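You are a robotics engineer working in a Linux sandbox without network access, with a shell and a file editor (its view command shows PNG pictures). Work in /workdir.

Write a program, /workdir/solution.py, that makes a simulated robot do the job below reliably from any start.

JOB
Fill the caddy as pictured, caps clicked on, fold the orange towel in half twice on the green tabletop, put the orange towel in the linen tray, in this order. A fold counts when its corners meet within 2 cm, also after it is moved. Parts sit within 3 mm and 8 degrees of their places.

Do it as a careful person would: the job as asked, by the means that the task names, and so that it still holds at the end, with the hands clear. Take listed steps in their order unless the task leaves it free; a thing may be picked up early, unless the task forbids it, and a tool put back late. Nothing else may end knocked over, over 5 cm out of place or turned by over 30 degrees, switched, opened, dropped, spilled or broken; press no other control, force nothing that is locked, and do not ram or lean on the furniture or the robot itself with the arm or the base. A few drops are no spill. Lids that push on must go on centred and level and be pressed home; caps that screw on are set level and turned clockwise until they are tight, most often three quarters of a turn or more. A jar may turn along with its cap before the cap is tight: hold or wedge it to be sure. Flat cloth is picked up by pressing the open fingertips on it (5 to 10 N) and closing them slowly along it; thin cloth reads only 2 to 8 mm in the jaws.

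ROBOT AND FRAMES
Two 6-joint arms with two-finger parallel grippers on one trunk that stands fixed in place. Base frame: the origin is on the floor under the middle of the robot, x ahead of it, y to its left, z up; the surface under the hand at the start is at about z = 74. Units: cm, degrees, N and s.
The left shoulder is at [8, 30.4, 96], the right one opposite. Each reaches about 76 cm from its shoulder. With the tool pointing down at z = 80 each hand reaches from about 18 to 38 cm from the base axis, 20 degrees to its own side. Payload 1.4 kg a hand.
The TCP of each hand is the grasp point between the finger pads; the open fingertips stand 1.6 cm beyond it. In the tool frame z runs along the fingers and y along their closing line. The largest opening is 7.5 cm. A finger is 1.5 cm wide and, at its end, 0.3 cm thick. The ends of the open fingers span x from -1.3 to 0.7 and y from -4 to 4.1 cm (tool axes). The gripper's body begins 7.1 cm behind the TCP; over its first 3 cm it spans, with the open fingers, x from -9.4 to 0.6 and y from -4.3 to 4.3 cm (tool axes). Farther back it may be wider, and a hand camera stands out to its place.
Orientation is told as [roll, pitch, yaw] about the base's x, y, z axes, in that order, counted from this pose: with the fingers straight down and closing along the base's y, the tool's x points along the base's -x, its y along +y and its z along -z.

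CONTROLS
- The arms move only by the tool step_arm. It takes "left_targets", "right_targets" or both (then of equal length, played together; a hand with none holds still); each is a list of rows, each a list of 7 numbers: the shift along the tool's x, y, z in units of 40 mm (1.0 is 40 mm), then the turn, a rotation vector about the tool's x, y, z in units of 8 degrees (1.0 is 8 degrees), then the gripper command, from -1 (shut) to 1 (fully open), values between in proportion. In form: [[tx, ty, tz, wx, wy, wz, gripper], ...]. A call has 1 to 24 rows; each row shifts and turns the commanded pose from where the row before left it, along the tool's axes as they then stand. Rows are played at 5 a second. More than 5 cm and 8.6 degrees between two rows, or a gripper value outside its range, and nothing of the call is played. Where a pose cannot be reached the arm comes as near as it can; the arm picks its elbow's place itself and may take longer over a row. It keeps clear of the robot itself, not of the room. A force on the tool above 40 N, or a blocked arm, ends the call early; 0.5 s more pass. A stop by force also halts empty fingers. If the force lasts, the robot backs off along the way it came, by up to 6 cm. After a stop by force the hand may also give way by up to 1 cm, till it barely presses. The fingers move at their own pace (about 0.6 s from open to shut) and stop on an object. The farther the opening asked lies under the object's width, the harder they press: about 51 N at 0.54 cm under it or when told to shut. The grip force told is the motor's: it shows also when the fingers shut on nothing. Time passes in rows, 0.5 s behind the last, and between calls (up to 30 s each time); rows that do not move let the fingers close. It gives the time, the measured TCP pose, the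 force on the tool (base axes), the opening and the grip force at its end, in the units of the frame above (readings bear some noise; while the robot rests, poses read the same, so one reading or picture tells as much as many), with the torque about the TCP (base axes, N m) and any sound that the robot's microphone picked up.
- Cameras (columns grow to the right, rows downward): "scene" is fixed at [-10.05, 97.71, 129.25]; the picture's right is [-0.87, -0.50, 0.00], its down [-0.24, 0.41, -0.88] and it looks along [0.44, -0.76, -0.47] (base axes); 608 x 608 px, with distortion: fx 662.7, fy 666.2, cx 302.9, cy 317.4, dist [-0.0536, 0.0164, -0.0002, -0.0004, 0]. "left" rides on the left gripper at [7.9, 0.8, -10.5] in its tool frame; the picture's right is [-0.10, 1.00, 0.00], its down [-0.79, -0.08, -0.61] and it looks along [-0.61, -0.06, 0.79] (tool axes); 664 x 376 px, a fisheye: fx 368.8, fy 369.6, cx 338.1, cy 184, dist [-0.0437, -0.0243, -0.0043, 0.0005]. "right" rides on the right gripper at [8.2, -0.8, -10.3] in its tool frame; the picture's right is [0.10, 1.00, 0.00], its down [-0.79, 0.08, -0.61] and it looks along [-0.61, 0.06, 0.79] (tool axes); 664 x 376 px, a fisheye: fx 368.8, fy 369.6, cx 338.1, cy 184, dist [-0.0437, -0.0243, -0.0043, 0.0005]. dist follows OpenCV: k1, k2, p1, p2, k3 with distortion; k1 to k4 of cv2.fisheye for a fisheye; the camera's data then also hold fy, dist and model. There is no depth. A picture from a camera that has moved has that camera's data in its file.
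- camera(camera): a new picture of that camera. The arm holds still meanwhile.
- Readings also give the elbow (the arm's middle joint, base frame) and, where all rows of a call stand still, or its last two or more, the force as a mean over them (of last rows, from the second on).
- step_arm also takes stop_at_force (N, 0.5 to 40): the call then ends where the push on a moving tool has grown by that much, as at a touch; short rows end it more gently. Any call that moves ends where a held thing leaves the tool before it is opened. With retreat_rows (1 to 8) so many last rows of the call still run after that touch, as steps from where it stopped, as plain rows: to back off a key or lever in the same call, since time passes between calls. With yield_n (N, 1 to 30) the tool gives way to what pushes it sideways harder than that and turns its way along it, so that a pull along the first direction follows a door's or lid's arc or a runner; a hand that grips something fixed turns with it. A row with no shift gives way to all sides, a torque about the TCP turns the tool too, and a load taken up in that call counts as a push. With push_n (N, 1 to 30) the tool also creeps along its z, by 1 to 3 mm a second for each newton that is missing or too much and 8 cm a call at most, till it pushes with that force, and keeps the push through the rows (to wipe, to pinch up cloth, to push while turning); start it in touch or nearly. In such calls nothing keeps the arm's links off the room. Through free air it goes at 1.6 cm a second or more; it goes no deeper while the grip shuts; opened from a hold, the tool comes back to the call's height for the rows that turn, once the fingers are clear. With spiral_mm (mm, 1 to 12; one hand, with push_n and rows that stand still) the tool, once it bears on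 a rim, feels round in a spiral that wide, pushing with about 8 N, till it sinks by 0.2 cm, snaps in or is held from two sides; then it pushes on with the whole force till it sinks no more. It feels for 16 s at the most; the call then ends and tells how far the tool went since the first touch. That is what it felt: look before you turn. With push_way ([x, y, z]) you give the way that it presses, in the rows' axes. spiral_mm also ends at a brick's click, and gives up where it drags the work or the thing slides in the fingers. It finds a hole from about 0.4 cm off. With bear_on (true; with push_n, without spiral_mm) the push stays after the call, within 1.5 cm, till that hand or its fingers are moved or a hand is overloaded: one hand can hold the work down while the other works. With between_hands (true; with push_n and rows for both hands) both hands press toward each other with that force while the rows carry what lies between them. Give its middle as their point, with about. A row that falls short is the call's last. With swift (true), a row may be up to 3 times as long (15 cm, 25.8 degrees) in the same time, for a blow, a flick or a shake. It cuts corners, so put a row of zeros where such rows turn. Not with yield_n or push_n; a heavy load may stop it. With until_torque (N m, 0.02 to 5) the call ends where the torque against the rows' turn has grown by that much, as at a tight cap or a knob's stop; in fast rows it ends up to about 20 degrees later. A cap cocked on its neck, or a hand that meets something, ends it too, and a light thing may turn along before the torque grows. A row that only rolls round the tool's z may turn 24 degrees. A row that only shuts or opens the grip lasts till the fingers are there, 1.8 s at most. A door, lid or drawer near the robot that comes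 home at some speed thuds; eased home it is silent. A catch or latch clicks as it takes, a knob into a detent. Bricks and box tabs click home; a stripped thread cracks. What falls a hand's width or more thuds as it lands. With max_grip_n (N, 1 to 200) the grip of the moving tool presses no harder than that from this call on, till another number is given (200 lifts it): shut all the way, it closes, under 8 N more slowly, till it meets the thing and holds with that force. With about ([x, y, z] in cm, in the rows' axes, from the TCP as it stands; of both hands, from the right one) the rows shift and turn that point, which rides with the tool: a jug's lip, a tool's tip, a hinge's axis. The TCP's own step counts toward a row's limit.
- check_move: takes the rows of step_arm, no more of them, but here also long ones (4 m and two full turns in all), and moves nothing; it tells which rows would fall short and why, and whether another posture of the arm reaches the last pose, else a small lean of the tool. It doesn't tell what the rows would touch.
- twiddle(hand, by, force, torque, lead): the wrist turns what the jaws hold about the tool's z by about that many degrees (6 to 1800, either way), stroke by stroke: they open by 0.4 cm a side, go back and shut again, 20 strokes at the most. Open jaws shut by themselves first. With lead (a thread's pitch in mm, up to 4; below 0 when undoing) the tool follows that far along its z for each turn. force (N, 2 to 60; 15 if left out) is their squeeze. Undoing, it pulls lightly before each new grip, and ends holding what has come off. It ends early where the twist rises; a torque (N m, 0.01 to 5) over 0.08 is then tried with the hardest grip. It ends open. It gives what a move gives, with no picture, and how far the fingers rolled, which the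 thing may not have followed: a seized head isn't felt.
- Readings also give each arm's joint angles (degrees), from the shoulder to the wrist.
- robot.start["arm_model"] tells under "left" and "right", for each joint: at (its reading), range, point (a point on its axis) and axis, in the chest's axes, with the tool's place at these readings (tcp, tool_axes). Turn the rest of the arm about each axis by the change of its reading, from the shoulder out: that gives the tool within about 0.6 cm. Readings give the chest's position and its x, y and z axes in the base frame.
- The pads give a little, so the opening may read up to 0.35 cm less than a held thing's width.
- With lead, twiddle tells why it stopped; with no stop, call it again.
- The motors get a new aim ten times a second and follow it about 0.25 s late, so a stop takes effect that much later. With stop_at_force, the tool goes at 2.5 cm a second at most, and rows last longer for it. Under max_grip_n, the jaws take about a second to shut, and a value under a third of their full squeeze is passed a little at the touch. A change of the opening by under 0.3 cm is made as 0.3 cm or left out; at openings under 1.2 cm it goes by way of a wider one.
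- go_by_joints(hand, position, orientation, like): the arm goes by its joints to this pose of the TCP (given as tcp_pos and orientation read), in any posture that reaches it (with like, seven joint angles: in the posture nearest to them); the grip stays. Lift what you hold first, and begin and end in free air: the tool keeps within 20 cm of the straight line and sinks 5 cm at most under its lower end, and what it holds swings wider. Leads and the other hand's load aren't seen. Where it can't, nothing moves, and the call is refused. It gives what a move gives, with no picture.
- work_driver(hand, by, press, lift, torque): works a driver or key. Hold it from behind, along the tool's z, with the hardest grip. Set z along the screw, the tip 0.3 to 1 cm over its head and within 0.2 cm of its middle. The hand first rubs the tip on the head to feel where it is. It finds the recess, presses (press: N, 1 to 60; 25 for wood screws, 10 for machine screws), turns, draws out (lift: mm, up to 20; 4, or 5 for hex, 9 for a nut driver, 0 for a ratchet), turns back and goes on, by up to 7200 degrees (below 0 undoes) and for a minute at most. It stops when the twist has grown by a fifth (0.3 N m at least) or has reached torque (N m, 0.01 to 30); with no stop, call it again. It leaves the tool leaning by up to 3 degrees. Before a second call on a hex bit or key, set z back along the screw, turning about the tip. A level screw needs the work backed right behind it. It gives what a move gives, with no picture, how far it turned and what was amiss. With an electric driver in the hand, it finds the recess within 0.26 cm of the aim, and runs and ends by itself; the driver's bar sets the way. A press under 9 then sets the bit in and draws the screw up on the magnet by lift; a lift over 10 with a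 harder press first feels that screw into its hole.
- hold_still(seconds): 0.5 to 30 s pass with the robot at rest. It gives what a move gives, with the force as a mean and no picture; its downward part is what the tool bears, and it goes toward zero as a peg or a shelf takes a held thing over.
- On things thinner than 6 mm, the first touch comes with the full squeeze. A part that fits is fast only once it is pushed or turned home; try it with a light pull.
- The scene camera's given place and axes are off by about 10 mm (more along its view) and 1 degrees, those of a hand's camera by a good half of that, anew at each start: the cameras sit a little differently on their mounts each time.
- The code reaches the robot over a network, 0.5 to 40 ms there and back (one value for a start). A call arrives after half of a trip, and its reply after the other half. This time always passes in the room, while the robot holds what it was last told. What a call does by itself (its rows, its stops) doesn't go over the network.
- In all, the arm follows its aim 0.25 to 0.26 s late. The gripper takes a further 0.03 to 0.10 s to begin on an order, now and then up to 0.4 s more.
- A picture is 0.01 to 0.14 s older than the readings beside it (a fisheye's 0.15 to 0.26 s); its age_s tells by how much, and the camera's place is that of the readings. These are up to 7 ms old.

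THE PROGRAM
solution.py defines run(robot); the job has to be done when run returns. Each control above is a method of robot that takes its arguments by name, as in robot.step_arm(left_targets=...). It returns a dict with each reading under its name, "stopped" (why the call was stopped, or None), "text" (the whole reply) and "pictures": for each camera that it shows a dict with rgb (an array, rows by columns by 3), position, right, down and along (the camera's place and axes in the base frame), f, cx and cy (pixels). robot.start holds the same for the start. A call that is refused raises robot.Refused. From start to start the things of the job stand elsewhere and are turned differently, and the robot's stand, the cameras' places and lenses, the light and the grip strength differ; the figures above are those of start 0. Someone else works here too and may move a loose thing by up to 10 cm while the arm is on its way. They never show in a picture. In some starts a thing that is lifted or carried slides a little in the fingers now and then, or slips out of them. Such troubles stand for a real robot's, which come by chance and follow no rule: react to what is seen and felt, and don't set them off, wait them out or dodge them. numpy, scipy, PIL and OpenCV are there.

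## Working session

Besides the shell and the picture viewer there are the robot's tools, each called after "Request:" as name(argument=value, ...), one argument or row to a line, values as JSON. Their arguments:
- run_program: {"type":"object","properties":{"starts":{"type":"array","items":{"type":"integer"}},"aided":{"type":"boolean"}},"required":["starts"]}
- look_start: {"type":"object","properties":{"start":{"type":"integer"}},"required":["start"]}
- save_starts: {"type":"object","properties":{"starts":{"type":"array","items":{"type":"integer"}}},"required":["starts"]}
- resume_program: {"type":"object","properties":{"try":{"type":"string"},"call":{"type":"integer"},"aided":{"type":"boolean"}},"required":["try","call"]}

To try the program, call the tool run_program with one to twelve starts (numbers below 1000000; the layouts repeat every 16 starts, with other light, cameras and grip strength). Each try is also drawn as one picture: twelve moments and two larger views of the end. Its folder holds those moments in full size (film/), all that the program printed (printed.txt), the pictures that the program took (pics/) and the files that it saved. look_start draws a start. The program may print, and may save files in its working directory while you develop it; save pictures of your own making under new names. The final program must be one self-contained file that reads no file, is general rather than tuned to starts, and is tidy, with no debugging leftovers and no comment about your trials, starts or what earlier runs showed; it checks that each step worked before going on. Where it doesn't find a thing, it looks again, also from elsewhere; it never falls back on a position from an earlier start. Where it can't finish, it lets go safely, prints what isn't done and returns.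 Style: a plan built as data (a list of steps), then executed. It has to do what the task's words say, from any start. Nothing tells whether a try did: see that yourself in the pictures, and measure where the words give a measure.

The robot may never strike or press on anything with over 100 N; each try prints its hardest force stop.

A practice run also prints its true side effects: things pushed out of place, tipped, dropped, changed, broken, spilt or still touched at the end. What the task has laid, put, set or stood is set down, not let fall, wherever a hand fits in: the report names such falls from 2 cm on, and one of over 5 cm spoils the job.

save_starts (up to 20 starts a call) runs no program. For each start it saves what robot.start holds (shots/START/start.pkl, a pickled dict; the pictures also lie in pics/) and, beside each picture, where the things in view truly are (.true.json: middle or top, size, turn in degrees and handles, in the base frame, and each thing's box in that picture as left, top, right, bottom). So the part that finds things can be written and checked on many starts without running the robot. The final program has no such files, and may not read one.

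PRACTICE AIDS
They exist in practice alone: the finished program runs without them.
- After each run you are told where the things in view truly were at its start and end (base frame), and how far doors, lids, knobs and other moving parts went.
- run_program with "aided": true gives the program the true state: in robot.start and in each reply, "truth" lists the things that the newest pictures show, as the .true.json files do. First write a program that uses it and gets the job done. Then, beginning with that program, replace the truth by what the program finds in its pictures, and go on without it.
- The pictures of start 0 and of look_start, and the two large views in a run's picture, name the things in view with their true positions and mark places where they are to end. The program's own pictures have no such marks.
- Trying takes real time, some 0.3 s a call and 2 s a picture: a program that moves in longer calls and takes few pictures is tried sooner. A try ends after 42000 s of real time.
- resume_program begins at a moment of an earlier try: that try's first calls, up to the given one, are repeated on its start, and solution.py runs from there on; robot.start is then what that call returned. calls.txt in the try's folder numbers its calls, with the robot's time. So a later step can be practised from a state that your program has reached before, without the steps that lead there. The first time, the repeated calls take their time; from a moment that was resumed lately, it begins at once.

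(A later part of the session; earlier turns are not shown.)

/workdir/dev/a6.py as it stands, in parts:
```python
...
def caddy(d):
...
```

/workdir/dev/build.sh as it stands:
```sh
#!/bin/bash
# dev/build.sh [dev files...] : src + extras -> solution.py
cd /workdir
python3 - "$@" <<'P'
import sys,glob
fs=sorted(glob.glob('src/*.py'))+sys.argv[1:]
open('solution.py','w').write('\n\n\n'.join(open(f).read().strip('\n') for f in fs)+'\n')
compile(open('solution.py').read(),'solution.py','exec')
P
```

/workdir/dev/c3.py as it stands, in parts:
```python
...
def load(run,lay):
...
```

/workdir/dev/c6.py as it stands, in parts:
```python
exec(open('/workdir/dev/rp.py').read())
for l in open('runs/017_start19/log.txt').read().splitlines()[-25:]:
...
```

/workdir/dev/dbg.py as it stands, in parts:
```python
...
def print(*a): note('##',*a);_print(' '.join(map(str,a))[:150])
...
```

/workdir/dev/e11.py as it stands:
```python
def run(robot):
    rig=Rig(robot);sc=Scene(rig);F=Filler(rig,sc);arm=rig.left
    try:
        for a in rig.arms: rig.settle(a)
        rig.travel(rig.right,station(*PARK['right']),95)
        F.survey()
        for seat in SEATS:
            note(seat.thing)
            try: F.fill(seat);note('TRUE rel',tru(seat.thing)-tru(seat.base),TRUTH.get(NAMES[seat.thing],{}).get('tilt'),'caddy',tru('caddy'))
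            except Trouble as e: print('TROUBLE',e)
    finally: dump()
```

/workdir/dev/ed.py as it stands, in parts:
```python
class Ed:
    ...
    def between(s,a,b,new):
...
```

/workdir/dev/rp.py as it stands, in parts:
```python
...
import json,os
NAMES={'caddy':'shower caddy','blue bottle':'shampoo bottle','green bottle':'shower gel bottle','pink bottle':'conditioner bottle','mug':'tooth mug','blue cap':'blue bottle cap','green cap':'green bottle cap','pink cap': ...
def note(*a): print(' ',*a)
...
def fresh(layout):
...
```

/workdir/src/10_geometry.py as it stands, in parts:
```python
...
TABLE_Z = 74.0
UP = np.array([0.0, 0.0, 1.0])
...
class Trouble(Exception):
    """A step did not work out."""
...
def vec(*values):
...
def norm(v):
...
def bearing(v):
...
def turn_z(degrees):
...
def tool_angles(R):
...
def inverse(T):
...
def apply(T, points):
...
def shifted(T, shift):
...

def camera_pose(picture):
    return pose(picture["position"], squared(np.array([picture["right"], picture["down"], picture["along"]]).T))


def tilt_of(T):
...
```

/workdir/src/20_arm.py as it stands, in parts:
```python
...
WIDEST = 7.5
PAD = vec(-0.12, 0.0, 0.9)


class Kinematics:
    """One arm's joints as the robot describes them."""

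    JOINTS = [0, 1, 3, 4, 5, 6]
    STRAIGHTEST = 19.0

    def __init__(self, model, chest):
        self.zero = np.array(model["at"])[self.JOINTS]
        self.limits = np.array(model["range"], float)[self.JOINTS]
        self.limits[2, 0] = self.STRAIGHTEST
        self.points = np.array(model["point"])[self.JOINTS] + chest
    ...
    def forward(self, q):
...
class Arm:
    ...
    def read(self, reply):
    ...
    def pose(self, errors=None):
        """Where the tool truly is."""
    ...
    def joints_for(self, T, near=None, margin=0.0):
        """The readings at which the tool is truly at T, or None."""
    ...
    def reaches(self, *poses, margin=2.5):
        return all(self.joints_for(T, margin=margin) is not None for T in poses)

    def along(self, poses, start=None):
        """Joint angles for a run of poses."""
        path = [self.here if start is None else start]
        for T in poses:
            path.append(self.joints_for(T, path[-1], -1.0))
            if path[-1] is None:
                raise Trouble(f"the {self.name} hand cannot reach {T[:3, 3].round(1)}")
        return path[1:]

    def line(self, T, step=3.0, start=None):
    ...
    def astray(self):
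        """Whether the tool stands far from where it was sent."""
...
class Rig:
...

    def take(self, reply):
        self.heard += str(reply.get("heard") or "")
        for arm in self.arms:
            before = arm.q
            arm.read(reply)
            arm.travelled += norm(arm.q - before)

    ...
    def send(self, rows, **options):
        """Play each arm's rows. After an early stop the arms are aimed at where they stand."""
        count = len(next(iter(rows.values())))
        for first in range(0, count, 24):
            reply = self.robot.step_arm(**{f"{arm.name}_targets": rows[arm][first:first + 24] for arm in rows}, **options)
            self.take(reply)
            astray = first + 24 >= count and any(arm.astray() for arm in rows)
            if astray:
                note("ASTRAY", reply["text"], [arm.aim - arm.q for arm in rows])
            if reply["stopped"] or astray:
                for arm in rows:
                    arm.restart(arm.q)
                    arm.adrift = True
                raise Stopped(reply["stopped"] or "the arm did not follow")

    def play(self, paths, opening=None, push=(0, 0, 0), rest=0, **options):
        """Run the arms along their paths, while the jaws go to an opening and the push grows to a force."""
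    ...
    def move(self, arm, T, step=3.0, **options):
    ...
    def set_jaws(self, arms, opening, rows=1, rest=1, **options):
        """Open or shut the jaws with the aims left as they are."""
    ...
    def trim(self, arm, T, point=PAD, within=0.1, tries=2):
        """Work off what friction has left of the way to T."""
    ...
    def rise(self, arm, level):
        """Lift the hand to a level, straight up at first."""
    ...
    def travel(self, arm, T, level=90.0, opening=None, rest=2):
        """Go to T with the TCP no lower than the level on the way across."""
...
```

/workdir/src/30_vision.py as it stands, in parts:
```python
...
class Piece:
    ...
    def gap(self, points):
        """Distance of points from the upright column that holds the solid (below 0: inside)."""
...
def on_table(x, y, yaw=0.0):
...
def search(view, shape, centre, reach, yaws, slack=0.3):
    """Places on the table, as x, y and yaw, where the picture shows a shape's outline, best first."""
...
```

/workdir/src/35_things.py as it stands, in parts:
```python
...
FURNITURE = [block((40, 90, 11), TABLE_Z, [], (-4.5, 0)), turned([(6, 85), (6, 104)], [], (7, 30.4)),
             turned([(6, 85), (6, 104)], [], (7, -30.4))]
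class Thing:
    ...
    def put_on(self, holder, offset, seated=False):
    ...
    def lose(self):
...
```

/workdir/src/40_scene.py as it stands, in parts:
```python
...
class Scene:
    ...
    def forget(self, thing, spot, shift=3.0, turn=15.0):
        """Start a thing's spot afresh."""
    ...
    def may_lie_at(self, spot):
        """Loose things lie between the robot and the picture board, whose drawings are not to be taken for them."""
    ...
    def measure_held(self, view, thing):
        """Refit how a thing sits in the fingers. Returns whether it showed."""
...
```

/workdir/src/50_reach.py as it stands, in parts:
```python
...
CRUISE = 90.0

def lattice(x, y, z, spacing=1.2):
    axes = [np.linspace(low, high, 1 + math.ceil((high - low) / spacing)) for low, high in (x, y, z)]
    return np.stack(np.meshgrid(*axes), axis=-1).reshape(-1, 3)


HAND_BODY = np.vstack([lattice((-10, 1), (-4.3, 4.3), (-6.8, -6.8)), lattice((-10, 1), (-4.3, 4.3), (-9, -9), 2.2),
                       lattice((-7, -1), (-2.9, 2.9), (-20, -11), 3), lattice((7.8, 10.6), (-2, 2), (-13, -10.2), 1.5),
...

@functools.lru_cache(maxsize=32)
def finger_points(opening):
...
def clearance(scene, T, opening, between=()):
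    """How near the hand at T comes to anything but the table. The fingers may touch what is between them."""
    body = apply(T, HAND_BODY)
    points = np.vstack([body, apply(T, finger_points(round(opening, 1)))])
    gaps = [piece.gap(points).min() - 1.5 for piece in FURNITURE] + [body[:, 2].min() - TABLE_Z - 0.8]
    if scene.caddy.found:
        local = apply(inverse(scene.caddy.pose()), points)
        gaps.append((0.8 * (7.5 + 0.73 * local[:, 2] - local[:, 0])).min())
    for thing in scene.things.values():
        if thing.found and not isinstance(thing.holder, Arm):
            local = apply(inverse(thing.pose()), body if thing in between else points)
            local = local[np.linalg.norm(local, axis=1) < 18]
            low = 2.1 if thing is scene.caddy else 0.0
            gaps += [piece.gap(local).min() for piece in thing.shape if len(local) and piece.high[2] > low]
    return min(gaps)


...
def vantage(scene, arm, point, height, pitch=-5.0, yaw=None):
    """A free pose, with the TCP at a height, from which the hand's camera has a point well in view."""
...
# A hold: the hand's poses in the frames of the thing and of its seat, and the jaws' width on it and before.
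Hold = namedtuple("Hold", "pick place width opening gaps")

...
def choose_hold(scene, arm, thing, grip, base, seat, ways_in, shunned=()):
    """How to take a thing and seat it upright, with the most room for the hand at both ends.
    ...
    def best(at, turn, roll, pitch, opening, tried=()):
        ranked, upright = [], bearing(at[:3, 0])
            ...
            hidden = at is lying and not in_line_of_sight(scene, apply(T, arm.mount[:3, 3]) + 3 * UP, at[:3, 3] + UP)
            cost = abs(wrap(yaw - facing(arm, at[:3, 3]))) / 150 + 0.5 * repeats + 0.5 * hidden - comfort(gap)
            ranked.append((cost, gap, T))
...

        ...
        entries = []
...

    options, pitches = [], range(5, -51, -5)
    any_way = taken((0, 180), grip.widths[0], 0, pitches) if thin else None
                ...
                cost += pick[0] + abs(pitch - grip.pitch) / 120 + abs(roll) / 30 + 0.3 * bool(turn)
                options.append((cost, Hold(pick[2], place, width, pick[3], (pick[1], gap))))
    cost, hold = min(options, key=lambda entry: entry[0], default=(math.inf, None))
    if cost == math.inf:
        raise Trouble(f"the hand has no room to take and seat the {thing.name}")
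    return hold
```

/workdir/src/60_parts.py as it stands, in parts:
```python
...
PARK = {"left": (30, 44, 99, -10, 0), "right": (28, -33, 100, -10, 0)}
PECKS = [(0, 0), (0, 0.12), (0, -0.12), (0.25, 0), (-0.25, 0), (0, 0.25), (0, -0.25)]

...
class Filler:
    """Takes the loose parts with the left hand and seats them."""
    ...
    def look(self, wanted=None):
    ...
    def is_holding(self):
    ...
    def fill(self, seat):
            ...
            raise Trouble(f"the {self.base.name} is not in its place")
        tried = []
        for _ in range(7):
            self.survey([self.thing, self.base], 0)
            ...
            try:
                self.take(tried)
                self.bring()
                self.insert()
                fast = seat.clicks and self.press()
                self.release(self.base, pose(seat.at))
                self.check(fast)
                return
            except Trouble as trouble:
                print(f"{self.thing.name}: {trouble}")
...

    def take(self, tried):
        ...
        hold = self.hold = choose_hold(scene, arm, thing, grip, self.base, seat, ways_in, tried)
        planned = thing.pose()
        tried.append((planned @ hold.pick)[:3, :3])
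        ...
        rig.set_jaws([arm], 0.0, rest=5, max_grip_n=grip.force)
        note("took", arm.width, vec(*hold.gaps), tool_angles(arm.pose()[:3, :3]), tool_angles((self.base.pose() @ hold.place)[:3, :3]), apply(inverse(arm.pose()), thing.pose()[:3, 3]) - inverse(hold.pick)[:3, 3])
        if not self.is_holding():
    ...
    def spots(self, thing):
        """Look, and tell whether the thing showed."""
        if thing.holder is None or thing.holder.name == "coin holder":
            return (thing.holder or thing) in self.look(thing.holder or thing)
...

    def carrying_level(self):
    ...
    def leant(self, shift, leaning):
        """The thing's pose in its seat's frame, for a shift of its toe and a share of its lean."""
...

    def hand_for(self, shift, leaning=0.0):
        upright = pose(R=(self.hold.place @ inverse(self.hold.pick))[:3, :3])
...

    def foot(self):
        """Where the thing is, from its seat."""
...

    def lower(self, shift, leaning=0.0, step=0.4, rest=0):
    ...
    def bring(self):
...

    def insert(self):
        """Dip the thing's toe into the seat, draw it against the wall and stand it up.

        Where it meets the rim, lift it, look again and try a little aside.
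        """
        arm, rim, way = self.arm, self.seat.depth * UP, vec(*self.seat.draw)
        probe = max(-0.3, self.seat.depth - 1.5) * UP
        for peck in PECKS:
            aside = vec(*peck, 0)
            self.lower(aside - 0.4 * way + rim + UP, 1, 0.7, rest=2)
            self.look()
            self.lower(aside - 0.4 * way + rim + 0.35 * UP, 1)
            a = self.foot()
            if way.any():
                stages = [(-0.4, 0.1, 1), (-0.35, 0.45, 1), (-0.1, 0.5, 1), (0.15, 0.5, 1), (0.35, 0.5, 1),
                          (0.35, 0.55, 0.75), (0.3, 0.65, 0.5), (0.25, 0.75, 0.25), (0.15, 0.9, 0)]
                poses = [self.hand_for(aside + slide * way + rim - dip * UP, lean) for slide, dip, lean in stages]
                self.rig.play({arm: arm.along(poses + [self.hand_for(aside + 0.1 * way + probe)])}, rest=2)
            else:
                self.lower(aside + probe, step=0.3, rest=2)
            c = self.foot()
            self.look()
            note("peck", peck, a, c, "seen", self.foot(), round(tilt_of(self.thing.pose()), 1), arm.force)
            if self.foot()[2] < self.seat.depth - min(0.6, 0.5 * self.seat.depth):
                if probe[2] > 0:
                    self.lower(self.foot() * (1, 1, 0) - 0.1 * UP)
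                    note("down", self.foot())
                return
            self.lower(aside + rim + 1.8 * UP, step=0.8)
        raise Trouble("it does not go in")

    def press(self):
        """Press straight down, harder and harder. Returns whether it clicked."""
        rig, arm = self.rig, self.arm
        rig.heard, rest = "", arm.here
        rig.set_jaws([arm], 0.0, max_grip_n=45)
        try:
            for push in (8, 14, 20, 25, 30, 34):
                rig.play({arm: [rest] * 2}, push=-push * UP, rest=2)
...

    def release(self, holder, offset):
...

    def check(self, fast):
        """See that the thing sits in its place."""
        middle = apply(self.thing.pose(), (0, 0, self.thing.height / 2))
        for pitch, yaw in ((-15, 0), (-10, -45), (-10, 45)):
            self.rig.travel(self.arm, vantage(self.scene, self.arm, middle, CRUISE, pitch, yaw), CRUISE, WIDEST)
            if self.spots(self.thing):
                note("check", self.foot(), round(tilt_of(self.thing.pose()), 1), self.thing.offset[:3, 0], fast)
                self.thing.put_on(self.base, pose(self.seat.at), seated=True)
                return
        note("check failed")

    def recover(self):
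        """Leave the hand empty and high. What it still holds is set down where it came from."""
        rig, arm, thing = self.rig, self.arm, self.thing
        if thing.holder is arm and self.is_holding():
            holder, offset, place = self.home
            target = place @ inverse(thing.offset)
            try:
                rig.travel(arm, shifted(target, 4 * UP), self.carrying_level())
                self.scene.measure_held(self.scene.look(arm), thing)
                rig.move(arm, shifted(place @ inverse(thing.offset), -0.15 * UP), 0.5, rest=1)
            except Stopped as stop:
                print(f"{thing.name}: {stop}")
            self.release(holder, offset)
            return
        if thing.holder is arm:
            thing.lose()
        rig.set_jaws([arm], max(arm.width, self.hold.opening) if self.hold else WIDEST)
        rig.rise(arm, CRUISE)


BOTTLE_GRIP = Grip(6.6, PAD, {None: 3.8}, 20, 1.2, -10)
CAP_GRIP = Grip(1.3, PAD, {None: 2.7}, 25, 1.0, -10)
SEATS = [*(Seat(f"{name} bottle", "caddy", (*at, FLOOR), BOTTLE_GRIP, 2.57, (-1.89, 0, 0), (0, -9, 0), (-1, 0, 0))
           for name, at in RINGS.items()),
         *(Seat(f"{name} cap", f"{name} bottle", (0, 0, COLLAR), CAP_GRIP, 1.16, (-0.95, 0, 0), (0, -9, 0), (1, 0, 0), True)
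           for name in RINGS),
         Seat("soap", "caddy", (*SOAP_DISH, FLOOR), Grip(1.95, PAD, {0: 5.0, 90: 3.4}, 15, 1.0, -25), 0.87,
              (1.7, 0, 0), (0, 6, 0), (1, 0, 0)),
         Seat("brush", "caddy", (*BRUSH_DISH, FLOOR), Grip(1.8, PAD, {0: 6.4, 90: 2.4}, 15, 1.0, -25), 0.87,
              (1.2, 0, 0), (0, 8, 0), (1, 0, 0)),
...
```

```bash
cd /workdir && python3 - <<'P'
import sys;sys.path.insert(0,'dev');from ed import Ed
with Ed('src/20_arm.py') as e:
    e.rep('''PAD = vec(-0.12, 0.0, 0.9)
''','''PAD = vec(-0.12, 0.0, 0.9)
HAND_BODY = np.vstack([lattice((-10, 1), (-4.3, 4.3), (-6.8, -6.8)), lattice((-10, 1), (-4.3, 4.3), (-9, -9), 2.2),
                       lattice((-7, -1), (-2.9, 2.9), (-20, -11), 3), lattice((7.8, 10.6), (-2, 2), (-13, -10.2), 1.5),
                       lattice((0, 8), (-1, 1), (-12.5, -12.5), 2), lattice((-8, 1), (-6.2, 6.2), (-7.1, -7.1), 3.1)])


def from_trunk(points):
    """How far points keep from the platform and the columns that the arms stand on."""
    x, y, z = points[:, 0], np.abs(points[:, 1]), points[:, 2]
    platform = np.linalg.norm(np.maximum([x - 15.5, y - 45, z - 85], 0), axis=0)
    column = np.maximum(np.hypot(x - 7, y - 30.4) - 5.2, z - 104)
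    return min(platform.min(), column.min())
''')
    e.rep('''        return all(self.joints_for(T, margin=margin) is not None for T in poses)
''','''        for T in poses:
            q = self.joints_for(T, margin=margin)
            if q is None or from_trunk(apply(self.kin.forward(q), HAND_BODY)) < 0.5:
                return False
        return True
''')
    e.rep('''            astray = first + 24 >= count and any(arm.astray() for arm in rows)
            if astray:
                note("ASTRAY", reply["text"], [arm.aim - arm.q for arm in rows])
''','''            astray = "out of reach" in reply["text"] or (first + 24 >= count and any(arm.astray() for arm in rows))
            if astray:
                note("ASTRAY", [line for line in reply["text"].splitlines() if "reach" in line], [arm.aim - arm.q for arm in rows])
''')
with Ed('src/10_geometry.py') as e:
    e.rep('''def camera_pose(''','''def lattice(x, y, z, spacing=1.2):
    axes = [np.linspace(low, high, 1 + math.ceil((high - low) / spacing)) for low, high in (x, y, z)]
    return np.stack(np.meshgrid(*axes), axis=-1).reshape(-1, 3)


def camera_pose(''')
with Ed('src/50_reach.py') as e:
    e.between('def lattice(','@functools.lru_cache(maxsize=32)','')
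    e.rep("gaps = [piece.gap(points).min() - 1.5 for piece in FURNITURE] + [body[:, 2].min() - TABLE_Z - 0.8]","gaps = [from_trunk(points) - 0.5, body[:, 2].min() - TABLE_Z - 0.8]")
    e.rep("0.5 * repeats","0.8 * repeats")
    e.rep("options, pitches = [], range(5, -51, -5)","options, pitches = [], range(30, -51, -5)")
    e.rep('''    if cost == math.inf:
        raise Trouble(f"the hand has no room to take and seat the {thing.name}")
    return hold''','''    return hold if cost < math.inf else None


def free_spots(scene, thing):
    """Places on the table that are easy to reach, the clearest first."""
    others = np.array([other.pose()[:3, 3] for other in scene.things.values() if other.found and other is not thing])
    others = np.vstack([others, apply(scene.caddy.pose(), lattice((-6, 6), (-11, 11), (0, 0), 4))])
    spots = lattice((30, 42), (10, 50), (TABLE_Z, TABLE_Z), 2.0)
    room = np.linalg.norm((spots[:, None] - others)[..., :2], axis=2).min(axis=1)
    worth = np.minimum(room, 11) - 0.1 * np.linalg.norm(spots - thing.pose()[:3, 3], axis=1)
    return [spots[i] for i in np.argsort(-worth) if scene.may_lie_at(spots[i] + (-3, 3, 0))]''')
    e.rep("Hold = namedtuple(\"Hold\", \"pick place width opening gaps\")","Hold = namedtuple(\"Hold\", \"pick place width opening gaps cost\")")
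    e.rep("pick[3], (pick[1], gap))))","pick[3], (pick[1], gap), cost)))")
with Ed('src/60_parts.py') as e:
    e.rep("PECKS = [(0, 0), (0, 0.12), (0, -0.12), (0.25, 0), (-0.25, 0), (0, 0.25), (0, -0.25)]","PECKS = [0, -0.1, 0.1, 0, -0.22, 0.22, 0]")
    e.rep('''                self.take(tried)
                self.bring()
                self.insert()
                fast = seat.clicks and self.press()
                self.release(self.base, pose(seat.at))
                self.check(fast)
                return
''','''                rim = seat.depth * UP
                ways_in = [pose(rim + 3 * UP), self.leant(rim + UP, 1), self.leant(rim - 0.5 * UP, 1)]
                hold = choose_hold(self.scene, self.arm, self.thing, seat.grip, self.base,
                                   self.base.pose() @ pose(seat.at), ways_in, tried)
                if hold is None or (hold.cost > 3.0 and not staged):
                    staged = True
                    self.stage(tried)
                    continue
                self.take(hold, tried)
                self.bring()
                self.insert()
                fast = seat.clicks and self.press()
                self.release(self.base, pose(seat.at))
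                self.check(fast)
                return
''')
    e.rep('''        tried = []
        for _ in range(7):''','''        tried, staged = [], False
        for _ in range(8):''')
    e.between('    def take(','        planned = thing.pose()','''    def stage(self, tried):
        """Move a thing that no one grip can take to its seat to where it is easier to get at."""
        scene, thing = self.scene, self.thing
        for spot, yaw in zip(free_spots(scene, thing)[::3], (0, 30, -30, 60, -60, 0)):
            place = on_table(*spot[:2], yaw)
            hold = choose_hold(scene, self.arm, thing, self.seat.grip, scene.caddy, place, [pose(4 * UP)], tried)
            if hold is not None:
                self.take(hold, tried)
                place = place @ pose(R=self.upright())
                self.home = None, None, place
                self.set_down()
                tried.clear()
                return
        raise Trouble("the hand has no room to take it")

    def take(self, hold, tried):
        """Close in on the thing, looking at each stage, grip it and lift it."""
        rig, scene, arm, thing, grip = self.rig, self.scene, self.arm, self.thing, self.seat.grip
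        self.hold = hold
''')
    e.rep('''vec(*hold.gaps),''','''vec(*hold.gaps, hold.cost),''')
    e.between('    def hand_for(','    def foot(','''    def upright(self):
        """How the thing will be turned in its seat."""
        R = (self.hold.place @ inverse(self.hold.pick))[:3, :3]
        return R if self.thing.name == "coin" else turn_z(bearing(R[:, 0]))

    def hand_for(self, shift, leaning=0.0):
        seated = self.base.pose() @ pose(self.seat.at) @ self.leant(shift, leaning) @ pose(R=self.upright())
        return seated @ inverse(self.thing.offset)

''')
    e.between('    def insert(','    def press(','''    def insert(self):
        """Lower the thing into its seat; a round one goes in toe first, is drawn against the wall and stood up.

        Where it meets the rim, lift it, look again and try a little aside. A touch from below turns the wrist
        forward, so the thing is offered a little short.
        """
        arm, rim, way = self.arm, self.seat.depth * UP, vec(*self.seat.draw)
        probe, short = max(-0.2, self.seat.depth - 1.5) * UP, 0.0 if way.any() else -0.2
        for peck in PECKS:
            aside = vec(short, peck, 0)
            start = aside - 0.4 * way + rim
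            self.lower(start + UP, 1, 0.7, rest=2)
            self.look()
            self.lower(start + 0.35 * UP, 1)
            if way.any():
                a = self.foot()
                stages = [(-0.4, 0.1, 1), (-0.35, 0.45, 1), (-0.1, 0.5, 1), (0.15, 0.5, 1), (0.35, 0.5, 1),
                          (0.35, 0.55, 0.75), (0.3, 0.65, 0.5), (0.25, 0.75, 0.25), (0.15, 0.9, 0)]
                poses = [self.hand_for(aside + slide * way + rim - dip * UP, lean) for slide, dip, lean in stages]
                self.rig.play({arm: arm.along(poses + [self.hand_for(aside + 0.1 * way + probe)])}, rest=2)
            else:
                self.rig.trim(arm, self.hand_for(start + 0.15 * UP), self.thing.offset[:3, 3], 0.16)
                a = self.foot()
                self.lower(aside + probe, step=0.3, rest=2)
            c = self.foot()
            self.look()
            x, y, z = self.foot()
            note("peck", aside, a, c, "seen", self.foot(), round(tilt_of(self.thing.pose()), 1), arm.force)
            if z < self.seat.depth - 0.6 or (z < self.seat.depth - 0.3 and math.hypot(x, y) < 0.3):
                if probe[2] > 0:
                    self.lower(vec(x, y, -0.1))
                    note("down", self.foot())
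                return
            short = float(np.clip(short - 0.15 * np.sign(x) * (abs(x) > 0.45), -0.5, 0.2))
            self.lower(aside + rim + 1.8 * UP, step=0.8)
        raise Trouble("it does not go in")

''')
    e.between('    def check(','BOTTLE_GRIP =','''    def check(self, fast):
        """See that the thing sits in its place. One that lies on the rim stays known as it lies there."""
        thing = self.thing
        middle = apply(thing.pose(), (0, 0, thing.height / 2))
        for pitch, yaw in ((-15, 0), (-10, -45), (-10, 45)):
            self.rig.travel(self.arm, vantage(self.scene, self.arm, middle, CRUISE, pitch, yaw), CRUISE, WIDEST)
            if self.spots(thing):
                x, y, z = self.foot()
                note("check", self.foot(), round(tilt_of(thing.pose()), 1), thing.offset[:3, 0], fast)
                if not fast and (math.hypot(x, y) > 0.6 or z > 0.4 or tilt_of(thing.pose()) > 6):
                    raise Trouble("it sits askew")
                break
        else:
            note("check failed")
        if self.seat.clicks and not fast:
            raise Trouble("it has not clicked")
        thing.put_on(self.base, pose(self.seat.at), seated=True)

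    def set_down(self):
        """Put what the hand holds where it is at home."""
        rig, arm, thing = self.rig, self.arm, self.thing
        holder, offset, place = self.home
        try:
            rig.travel(arm, shifted(place @ inverse(thing.offset), 4 * UP), self.carrying_level())
            self.scene.measure_held(self.scene.look(arm), thing)
            rig.move(arm, shifted(place @ inverse(thing.offset), -0.15 * UP), 0.5, rest=1)
        except Trouble as trouble:
            print(f"{thing.name}: {trouble}")
        if holder is None:
            self.scene.forget(thing, (*thing.pose()[:2, 3], bearing(thing.pose()[:3, 0])), 0.4, 4.0)
        self.release(holder, offset)

    def recover(self):
        """Leave the hand empty and high. What it still holds is set down where it came from."""
        rig, arm, thing = self.rig, self.arm, self.thing
        if thing.holder is arm and self.is_holding():
            self.set_down()
            return
        if thing.holder is arm:
            thing.hints = [vec(*thing.pose()[:2, 3], 0)]
            thing.lose()
        rig.set_jaws([arm], max(arm.width, self.hold.opening) if self.hold else WIDEST)
        rig.rise(arm, CRUISE)


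''')
    e.rep('''15, 1.0, -25), 0.87,
              (1.7, 0, 0), (0, 6, 0), (1, 0, 0)),''','''15, 1.0, -20), 0.87),''')
    e.rep('''15, 1.0, -25), 0.87,
              (1.2, 0, 0), (0, 8, 0), (1, 0, 0)),''','''15, 1.0, -20), 0.87),''')
P
cat > dev/c5.py <<'E'
exec(open('/workdir/dev/rp.py').read())
import json
for lay in range(16):
    rb,rig,sc=fresh(lay);tr={}
    for c in('scene','left','right'):
        for f in glob.glob('shots/%d/**/*%s.true.json'%(lay,c),recursive=True):
            d=json.load(open(f));d=d if isinstance(d,list) else d.get('things',d)
            for t in d: tr[t['name']]=t
    if 'shower caddy' not in tr: tr['shower caddy']={'centre':[55,41.5,75],'yaw':-90}
    for n,t in sc.things.items():
        if n!='coin': x=tr[NAMES[n]];t.spot[:]=x['centre'][0]-float(sys.argv[1]),x['centre'][1],x['yaw']+(0 if n=='coin holder' else 90);t.placed=True
    F=Filler(rig,sc);out=[];t0=time.time()
    for seat in SEATS:
        F.seat=seat;F.thing,F.base=sc.things[seat.thing],sc.things[seat.base];rim=seat.depth*UP
        h=choose_hold(sc,rig.left,F.thing,seat.grip,F.base,F.base.pose()@pose(seat.at),[pose(rim+3*UP),F.leant(rim+UP,1),F.leant(rim-.5*UP,1)])
        if h is None or h.cost>2:
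            s='%s %s'%(seat.thing,h and (round(h.cost,1),vec(*h.gaps).round(1),tool_angles(h.place[:3,:3]).round()))
            if h is None or h.cost>3:
              for spot,yaw in zip(free_spots(sc,F.thing)[::3],(0,30,-30,60,-60,0)):
                pl=on_table(*spot[:2],yaw);h2=choose_hold(sc,rig.left,F.thing,seat.grip,sc.caddy,pl,[pose(4*UP)])
                if h2: s+=' stage %s %d %.1f %s'%(spot[:2],yaw,h2.cost,tool_angles((F.thing.pose()@h2.pick)[:3,:3]).round());break
              else: s+=' NOSTAGE'
            out.append(s)
        F.thing.put_on(F.base,pose(seat.at),True)
    print(lay,'%.0fs'%(time.time()-t0),out)
E
python3 dev/c5.py 1.0
```

```text
0 19s []
1 19s ['soap (2.2, array([3.1, 0.7]), array([-8., 15., 90.]))']
2 19s []
3 18s ['soap (2.0, array([3.8, 0.7]), array([  8., -20., -90.]))', 'brush (2.4, array([1.2, 1.3]), array([ -0.,  30., -90.]))']
4 18s []
5 17s ['brush (2.1, array([2.7, 1.3]), array([ -0.,  30., -90.]))']
6 20s []
7 18s []
8 17s []
9 16s []
10 17s []
11 17s []
12 18s []
13 20s []
14 19s ['soap (2.3, array([2.6, 0.7]), array([-8., 15., 90.]))', 'brush (2.1, array([2. , 0.9]), array([ -8., -25.,  90.]))']
15 19s ['brush (2.1, array([1.1, 0.7]), array([  8., -20., -90.]))']
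```

```bash
cd /workdir && cat > dev/sum.py <<'E'
import sys,re,glob
NOM={'blue bottle':(3.3,7.19,4.2),'green bottle':(3.3,.98,4.2),'pink bottle':(3.3,-5.23,4.2),'soap':(-3.17,1.63,.2),'brush':(-3.17,-5.06,.4),'mug':(-3,7.77,2.6),'coin':(3.23,-9.7,.4)}
for d in sorted(glob.glob('runs/%s*'%sys.argv[1])):
    L=open(d+'/log.txt').read().splitlines();cur=None;out=[];blk=[]
    def flush():
        if cur is None: return
        pecks=[l for l in blk if 'peck' in l];tr=[l for l in blk if 'TRUE' in l];bad=[l for l in blk if '##' in l or 'ASTRAY' in l or 'failed' in l or 'refused' in l]
        ok=False
        if tr:
            v=list(map(float,re.search(r'rel \[(.*?)\]',tr[0]).group(1).split()));n=NOM.get(cur,(0,0,5));ok=max(abs(a-b) for a,b in zip(v,n))<0.3
        if ok and len(pecks)==1 and not bad: out.append(cur+' ok')
        else:
            out.append('\n  %s %s\n'%(cur,'OK' if ok else 'BAD')+'\n'.join('     '+re.sub(' +',' ',l)[:150] for l in [l for l in blk if not re.search('press|bring|down|snap',l)][:int(sys.argv[2]) if len(sys.argv)>2 else 12])+'\n')
    for l in L:
        m=re.fullmatch(r'\s*\[\d+\] ((\w+ (bottle|cap))|soap|brush|mug|coin|towel)',l)
        if m:
            flush();cur=m.group(1);blk=[]
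            if cur=='towel': cur=None;break
        else: blk.append(l)
    flush();print(d,', '.join(out))
E
dev/build.sh dev/dbg.py dev/e11.py
```

```text
(no output)
```

Request:
run_program(
  starts=[25,32,19,28],
  aided=true,
)

```text
start 25: the program ran to its end; ended at 455 s after 310 calls; force stops 0; side effects: none; picture: runs/018_start25/film.png
truly, at the start (base frame, cm): shampoo bottle middle [40.2, 43.4, 79.1], turned 6.0 degrees; shower gel bottle middle [48.3, 29.9, 79.1], turned -89.0 degrees; conditioner bottle middle [35.6, 6.2, 79.1], turned -2.0 degrees; tooth mug middle [32.8, 23.6, 77.5], turned -169.0 degrees; guest soap middle [33.2, 34.1, 75.1], turned 139.0 degrees; small nail brush middle [60.2, 13.9, 75.2], turned -20.0 degrees; shower coin middle [41.5, 9.9, 75.8], turned -120.0 degrees; blue bottle cap middle [33.8, 46.8, 75.0], turned -160.0 degrees; green bottle cap middle [60.0, 48.8, 75.0], turned 14.0 degrees; pink bottle cap middle [41.3, 49.5, 75.0], turned -52.0 degrees; orange towel middle [52.8, -15.2, 76.1], its own corners [[53.4, -9.5, 74.2], [59.2, -24.7, 74.3], [51.0, -27.8, 75.4], [49.1, -2.6, 74.3]], 25% lying open; green tabletop top [62.0, -6.0, 74.0], turned 90.0 degrees; kit basket top [53.7, -43.5, 74.4], turned -77.0 degrees; token holder middle [41.6, 9.8, 74.7], turned -120.0 degrees; shower caddy middle [60.0, 31.5, 75.7], turned -90.0 degrees
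truly, at the end (base frame, cm): shampoo bottle middle [63.3, 38.7, 79.9], turned -1.0 degrees; shower gel bottle middle [63.3, 32.5, 79.9], turned -125.0 degrees; conditioner bottle middle [63.3, 26.3, 79.9], turned 16.0 degrees; tooth mug middle [57.0, 39.3, 78.3], turned -158.0 degrees; guest soap middle [56.8, 33.1, 75.9], turned 90.0 degrees; small nail brush middle [56.7, 26.4, 76.1], turned -90.0 degrees; shower coin middle [63.2, 21.8, 76.1], turned -89.0 degrees; blue bottle cap middle [63.3, 38.7, 84.9], turned 180.0 degrees; green bottle cap middle [63.3, 32.5, 84.9], turned 4.0 degrees; pink bottle cap middle [63.3, 26.3, 84.9], turned -71.0 degrees; orange towel middle [52.8, -15.2, 76.1], its own corners [[53.4, -9.5, 74.2], [59.2, -24.7, 74.3], [51.0, -27.8, 75.4], [49.1, -2.6, 74.3]], 25% lying open; green tabletop top [62.0, -6.0, 74.0], turned 90.0 degrees; kit basket top [53.7, -43.5, 74.4], turned -77.0 degrees; shower caddy middle [60.0, 31.5, 75.7], turned -90.0 degrees; token holder middle [41.5, 9.7, 74.7], turned -119.0 degrees; leaflet middle [82.0, 27.0, 87.3], turned -92.0 degrees
green bottle: it sits askew
brush: the left hand cannot reach [58.6 25.1 80.8]

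start 32: the program ran to its end; ended at 488 s after 357 calls; force stops 0; side effects: none; picture: runs/018_start32/film.png
truly, at the start (base frame, cm): shampoo bottle middle [19.2, 56.8, 79.1], turned -134.0 degrees; shower gel bottle middle [36.9, 20.3, 79.1], turned 151.0 degrees; conditioner bottle middle [21.8, 31.2, 79.1], turned 36.0 degrees; tooth mug middle [19.0, 41.0, 77.5], turned -3.0 degrees; guest soap middle [34.1, 50.4, 75.1], turned -88.0 degrees; small nail brush middle [27.1, 49.6, 75.2], turned 32.0 degrees; shower coin middle [28.3, 24.3, 75.8], turned -100.0 degrees; blue bottle cap middle [29.1, 12.2, 75.0], turned 49.0 degrees; green bottle cap middle [44.3, 18.5, 75.0], turned 83.0 degrees; pink bottle cap middle [27.5, 37.0, 75.0], turned 96.0 degrees; orange towel middle [40.3, -12.3, 76.0], its own corners [[39.9, -6.4, 74.2], [48.2, -20.5, 74.3], [40.5, -25.2, 75.0], [33.3, 2.5, 74.3]], 26% lying open; green tabletop top [47.0, -1.0, 74.0], turned 90.0 degrees; kit basket top [37.0, -36.2, 74.4], turned -98.0 degrees; linen tray middle [37.0, -36.2, 76.2], turned -98.0 degrees; token holder middle [28.5, 24.2, 74.7], turned -100.0 degrees; shower caddy middle [45.0, 36.5, 75.7], turned -90.0 degrees
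truly, at the end (base frame, cm): shampoo bottle middle [48.3, 43.7, 79.9], turned -162.0 degrees; shower gel bottle middle [48.4, 37.5, 79.9], turned 171.0 degrees; conditioner bottle middle [48.4, 31.3, 79.9], turned 80.0 degrees; tooth mug middle [42.0, 44.3, 78.3], turned 15.0 degrees; guest soap middle [41.9, 38.3, 75.9], turned -90.0 degrees; small nail brush middle [41.8, 31.6, 76.5], turned 91.0 degrees; shower coin middle [48.4, 26.8, 76.1], turned -88.0 degrees; blue bottle cap middle [48.3, 43.7, 84.9], turned 111.0 degrees; green bottle cap middle [48.4, 37.5, 84.9], turned 103.0 degrees; pink bottle cap middle [48.4, 31.3, 84.9], turned 86.0 degrees; orange towel middle [40.3, -12.3, 76.0], its own corners [[39.9, -6.4, 74.2], [48.2, -20.5, 74.3], [40.5, -25.2, 75.0], [33.3, 2.5, 74.3]], 26% lying open; green tabletop top [47.0, -1.0, 74.0], turned 90.0 degrees; kit basket top [37.0, -36.2, 74.4], turned -98.0 degrees; shower caddy middle [45.0, 36.5, 75.7], turned -90.0 degrees; token holder middle [28.5, 24.3, 74.7], turned -100.0 degrees; leaflet middle [67.0, 27.1, 87.3], turned -92.0 degrees
mug: it does not show where it was
mug: it has been moved
mug: it has been moved

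start 19: the program ran to its end; ended at 463 s after 321 calls; force stops 0; side effects: none; picture: runs/018_start19/film.png
truly, at the start (base frame, cm): shampoo bottle middle [37.7, 28.3, 79.1], turned 106.0 degrees; shower gel bottle middle [30.6, 25.3, 79.1], turned -142.0 degrees; conditioner bottle middle [23.1, 5.9, 79.1], turned -79.0 degrees; tooth mug middle [50.5, 47.9, 77.5], turned 121.0 degrees; guest soap middle [30.7, 37.0, 75.1], turned -88.0 degrees; small nail brush middle [21.4, 41.3, 75.2], turned -54.0 degrees; shower coin middle [31.2, 18.2, 75.8], turned -92.0 degrees; blue bottle cap middle [21.6, 31.5, 75.0], turned -120.0 degrees; green bottle cap middle [22.4, 26.7, 75.0], turned 0.0 degrees; pink bottle cap middle [32.9, 11.2, 75.0], turned -81.0 degrees; orange towel middle [49.4, -18.9, 76.1], its own corners [[45.7, -14.4, 74.2], [60.3, -21.5, 74.3], [56.8, -29.7, 74.9], [37.4, -12.3, 74.3]], 25% lying open; green tabletop top [52.0, -11.0, 74.0], turned 90.0 degrees; kit basket top [37.2, -47.9, 74.4], turned -92.0 degrees; token holder middle [31.4, 18.2, 74.7], turned -92.0 degrees; shower caddy middle [50.0, 26.5, 75.7], turned -90.0 degrees; linen tray middle [37.2, -47.9, 76.2], turned -92.0 degrees
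truly, at the end (base frame, cm): shampoo bottle middle [53.3, 33.8, 79.9], turned 109.0 degrees; shower gel bottle middle [53.3, 27.6, 79.9], turned -134.0 degrees; conditioner bottle middle [53.4, 21.3, 79.9], turned -46.0 degrees; tooth mug middle [47.0, 34.3, 78.3], turned 111.0 degrees; guest soap middle [46.8, 28.2, 75.9], turned -90.0 degrees; small nail brush middle [46.8, 21.6, 76.1], turned -90.0 degrees; shower coin middle [53.3, 16.9, 76.1], turned -90.0 degrees; blue bottle cap middle [53.3, 33.8, 84.9], turned 110.0 degrees; green bottle cap middle [53.3, 27.6, 84.9], turned 106.0 degrees; pink bottle cap middle [53.4, 21.3, 84.9], turned -70.0 degrees; orange towel middle [49.4, -18.9, 76.1], its own corners [[45.7, -14.4, 74.2], [60.3, -21.5, 74.3], [56.8, -29.7, 74.9], [37.4, -12.3, 74.3]], 25% lying open; green tabletop top [52.0, -11.0, 74.0], turned 90.0 degrees; kit basket top [37.2, -47.9, 74.4], turned -92.0 degrees; shower caddy middle [50.1, 26.6, 75.7], turned -90.0 degrees; token holder middle [31.3, 18.3, 74.7], turned -92.0 degrees; leaflet middle [69.6, 19.9, 87.3], turned -85.0 degrees
soap: it does not go in
brush: the arm did not follow

start 28: the program ran to its end; ended at 889 s after 654 calls; force stops 0; side effects: none; picture: runs/018_start28/film.png
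truly, at the start (base frame, cm): shampoo bottle middle [28.2, -6.1, 79.1], turned 131.0 degrees; shower gel bottle middle [21.8, 31.4, 79.1], turned -20.0 degrees; conditioner bottle middle [22.7, 44.1, 79.1], turned -147.0 degrees; tooth mug middle [35.7, 23.8, 77.5], turned 44.0 degrees; guest soap middle [30.1, 35.9, 75.1], turned -178.0 degrees; small nail brush middle [37.3, -1.3, 75.2], turned 174.0 degrees; shower coin middle [46.7, 1.6, 75.8], turned -109.0 degrees; blue bottle cap middle [22.4, 23.8, 75.0], turned -30.0 degrees; green bottle cap middle [24.7, 17.0, 75.0], turned -99.0 degrees; pink bottle cap middle [53.0, 41.3, 75.0], turned 118.0 degrees; orange towel middle [40.5, -23.9, 76.1], its own corners [[37.6, -18.9, 74.2], [50.9, -28.2, 74.3], [46.0, -35.7, 75.1], [27.9, -13.4, 74.3]], 26% lying open; green tabletop top [52.0, -16.0, 74.0], turned 90.0 degrees; kit basket top [46.3, -58.1, 74.4], turned -71.0 degrees; token holder middle [46.9, 1.5, 74.7], turned -109.0 degrees; shower caddy middle [50.0, 21.5, 75.7], turned -90.0 degrees
truly, at the end (base frame, cm): shampoo bottle middle [53.1, 28.7, 79.9], turned 157.0 degrees; shower gel bottle middle [53.0, 22.5, 79.9], turned -60.0 degrees; conditioner bottle middle [53.0, 16.3, 79.9], turned -169.0 degrees; tooth mug middle [46.8, 29.4, 78.3], turned 55.0 degrees; guest soap middle [46.5, 23.2, 75.9], turned 89.0 degrees; small nail brush middle [46.4, 16.6, 76.1], turned -90.0 degrees; shower coin middle [53.0, 11.8, 76.1], turned -90.0 degrees; blue bottle cap middle [53.1, 28.7, 84.9], turned 49.0 degrees; green bottle cap middle [53.0, 22.5, 84.9], turned -48.0 degrees; pink bottle cap middle [53.0, 16.3, 84.9], turned 98.0 degrees; orange towel middle [40.5, -23.9, 76.1], its own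 corners [[37.6, -18.9, 74.2], [50.9, -28.2, 74.3], [46.0, -35.7, 75.1], [27.9, -13.4, 74.3]], 26% lying open; green tabletop top [52.0, -16.0, 74.0], turned 90.0 degrees; kit basket top [46.3, -58.1, 74.4], turned -71.0 degrees; token holder middle [46.9, 1.7, 74.7], turned -110.0 degrees; shower caddy middle [49.7, 21.6, 75.7], turned -91.0 degrees; leaflet middle [71.0, 19.4, 87.3], turned -94.0 degrees
brush: it does not go in
brush: it does not go in
brush: it does not go in
brush: it does not go in
brush: it does not go in
```

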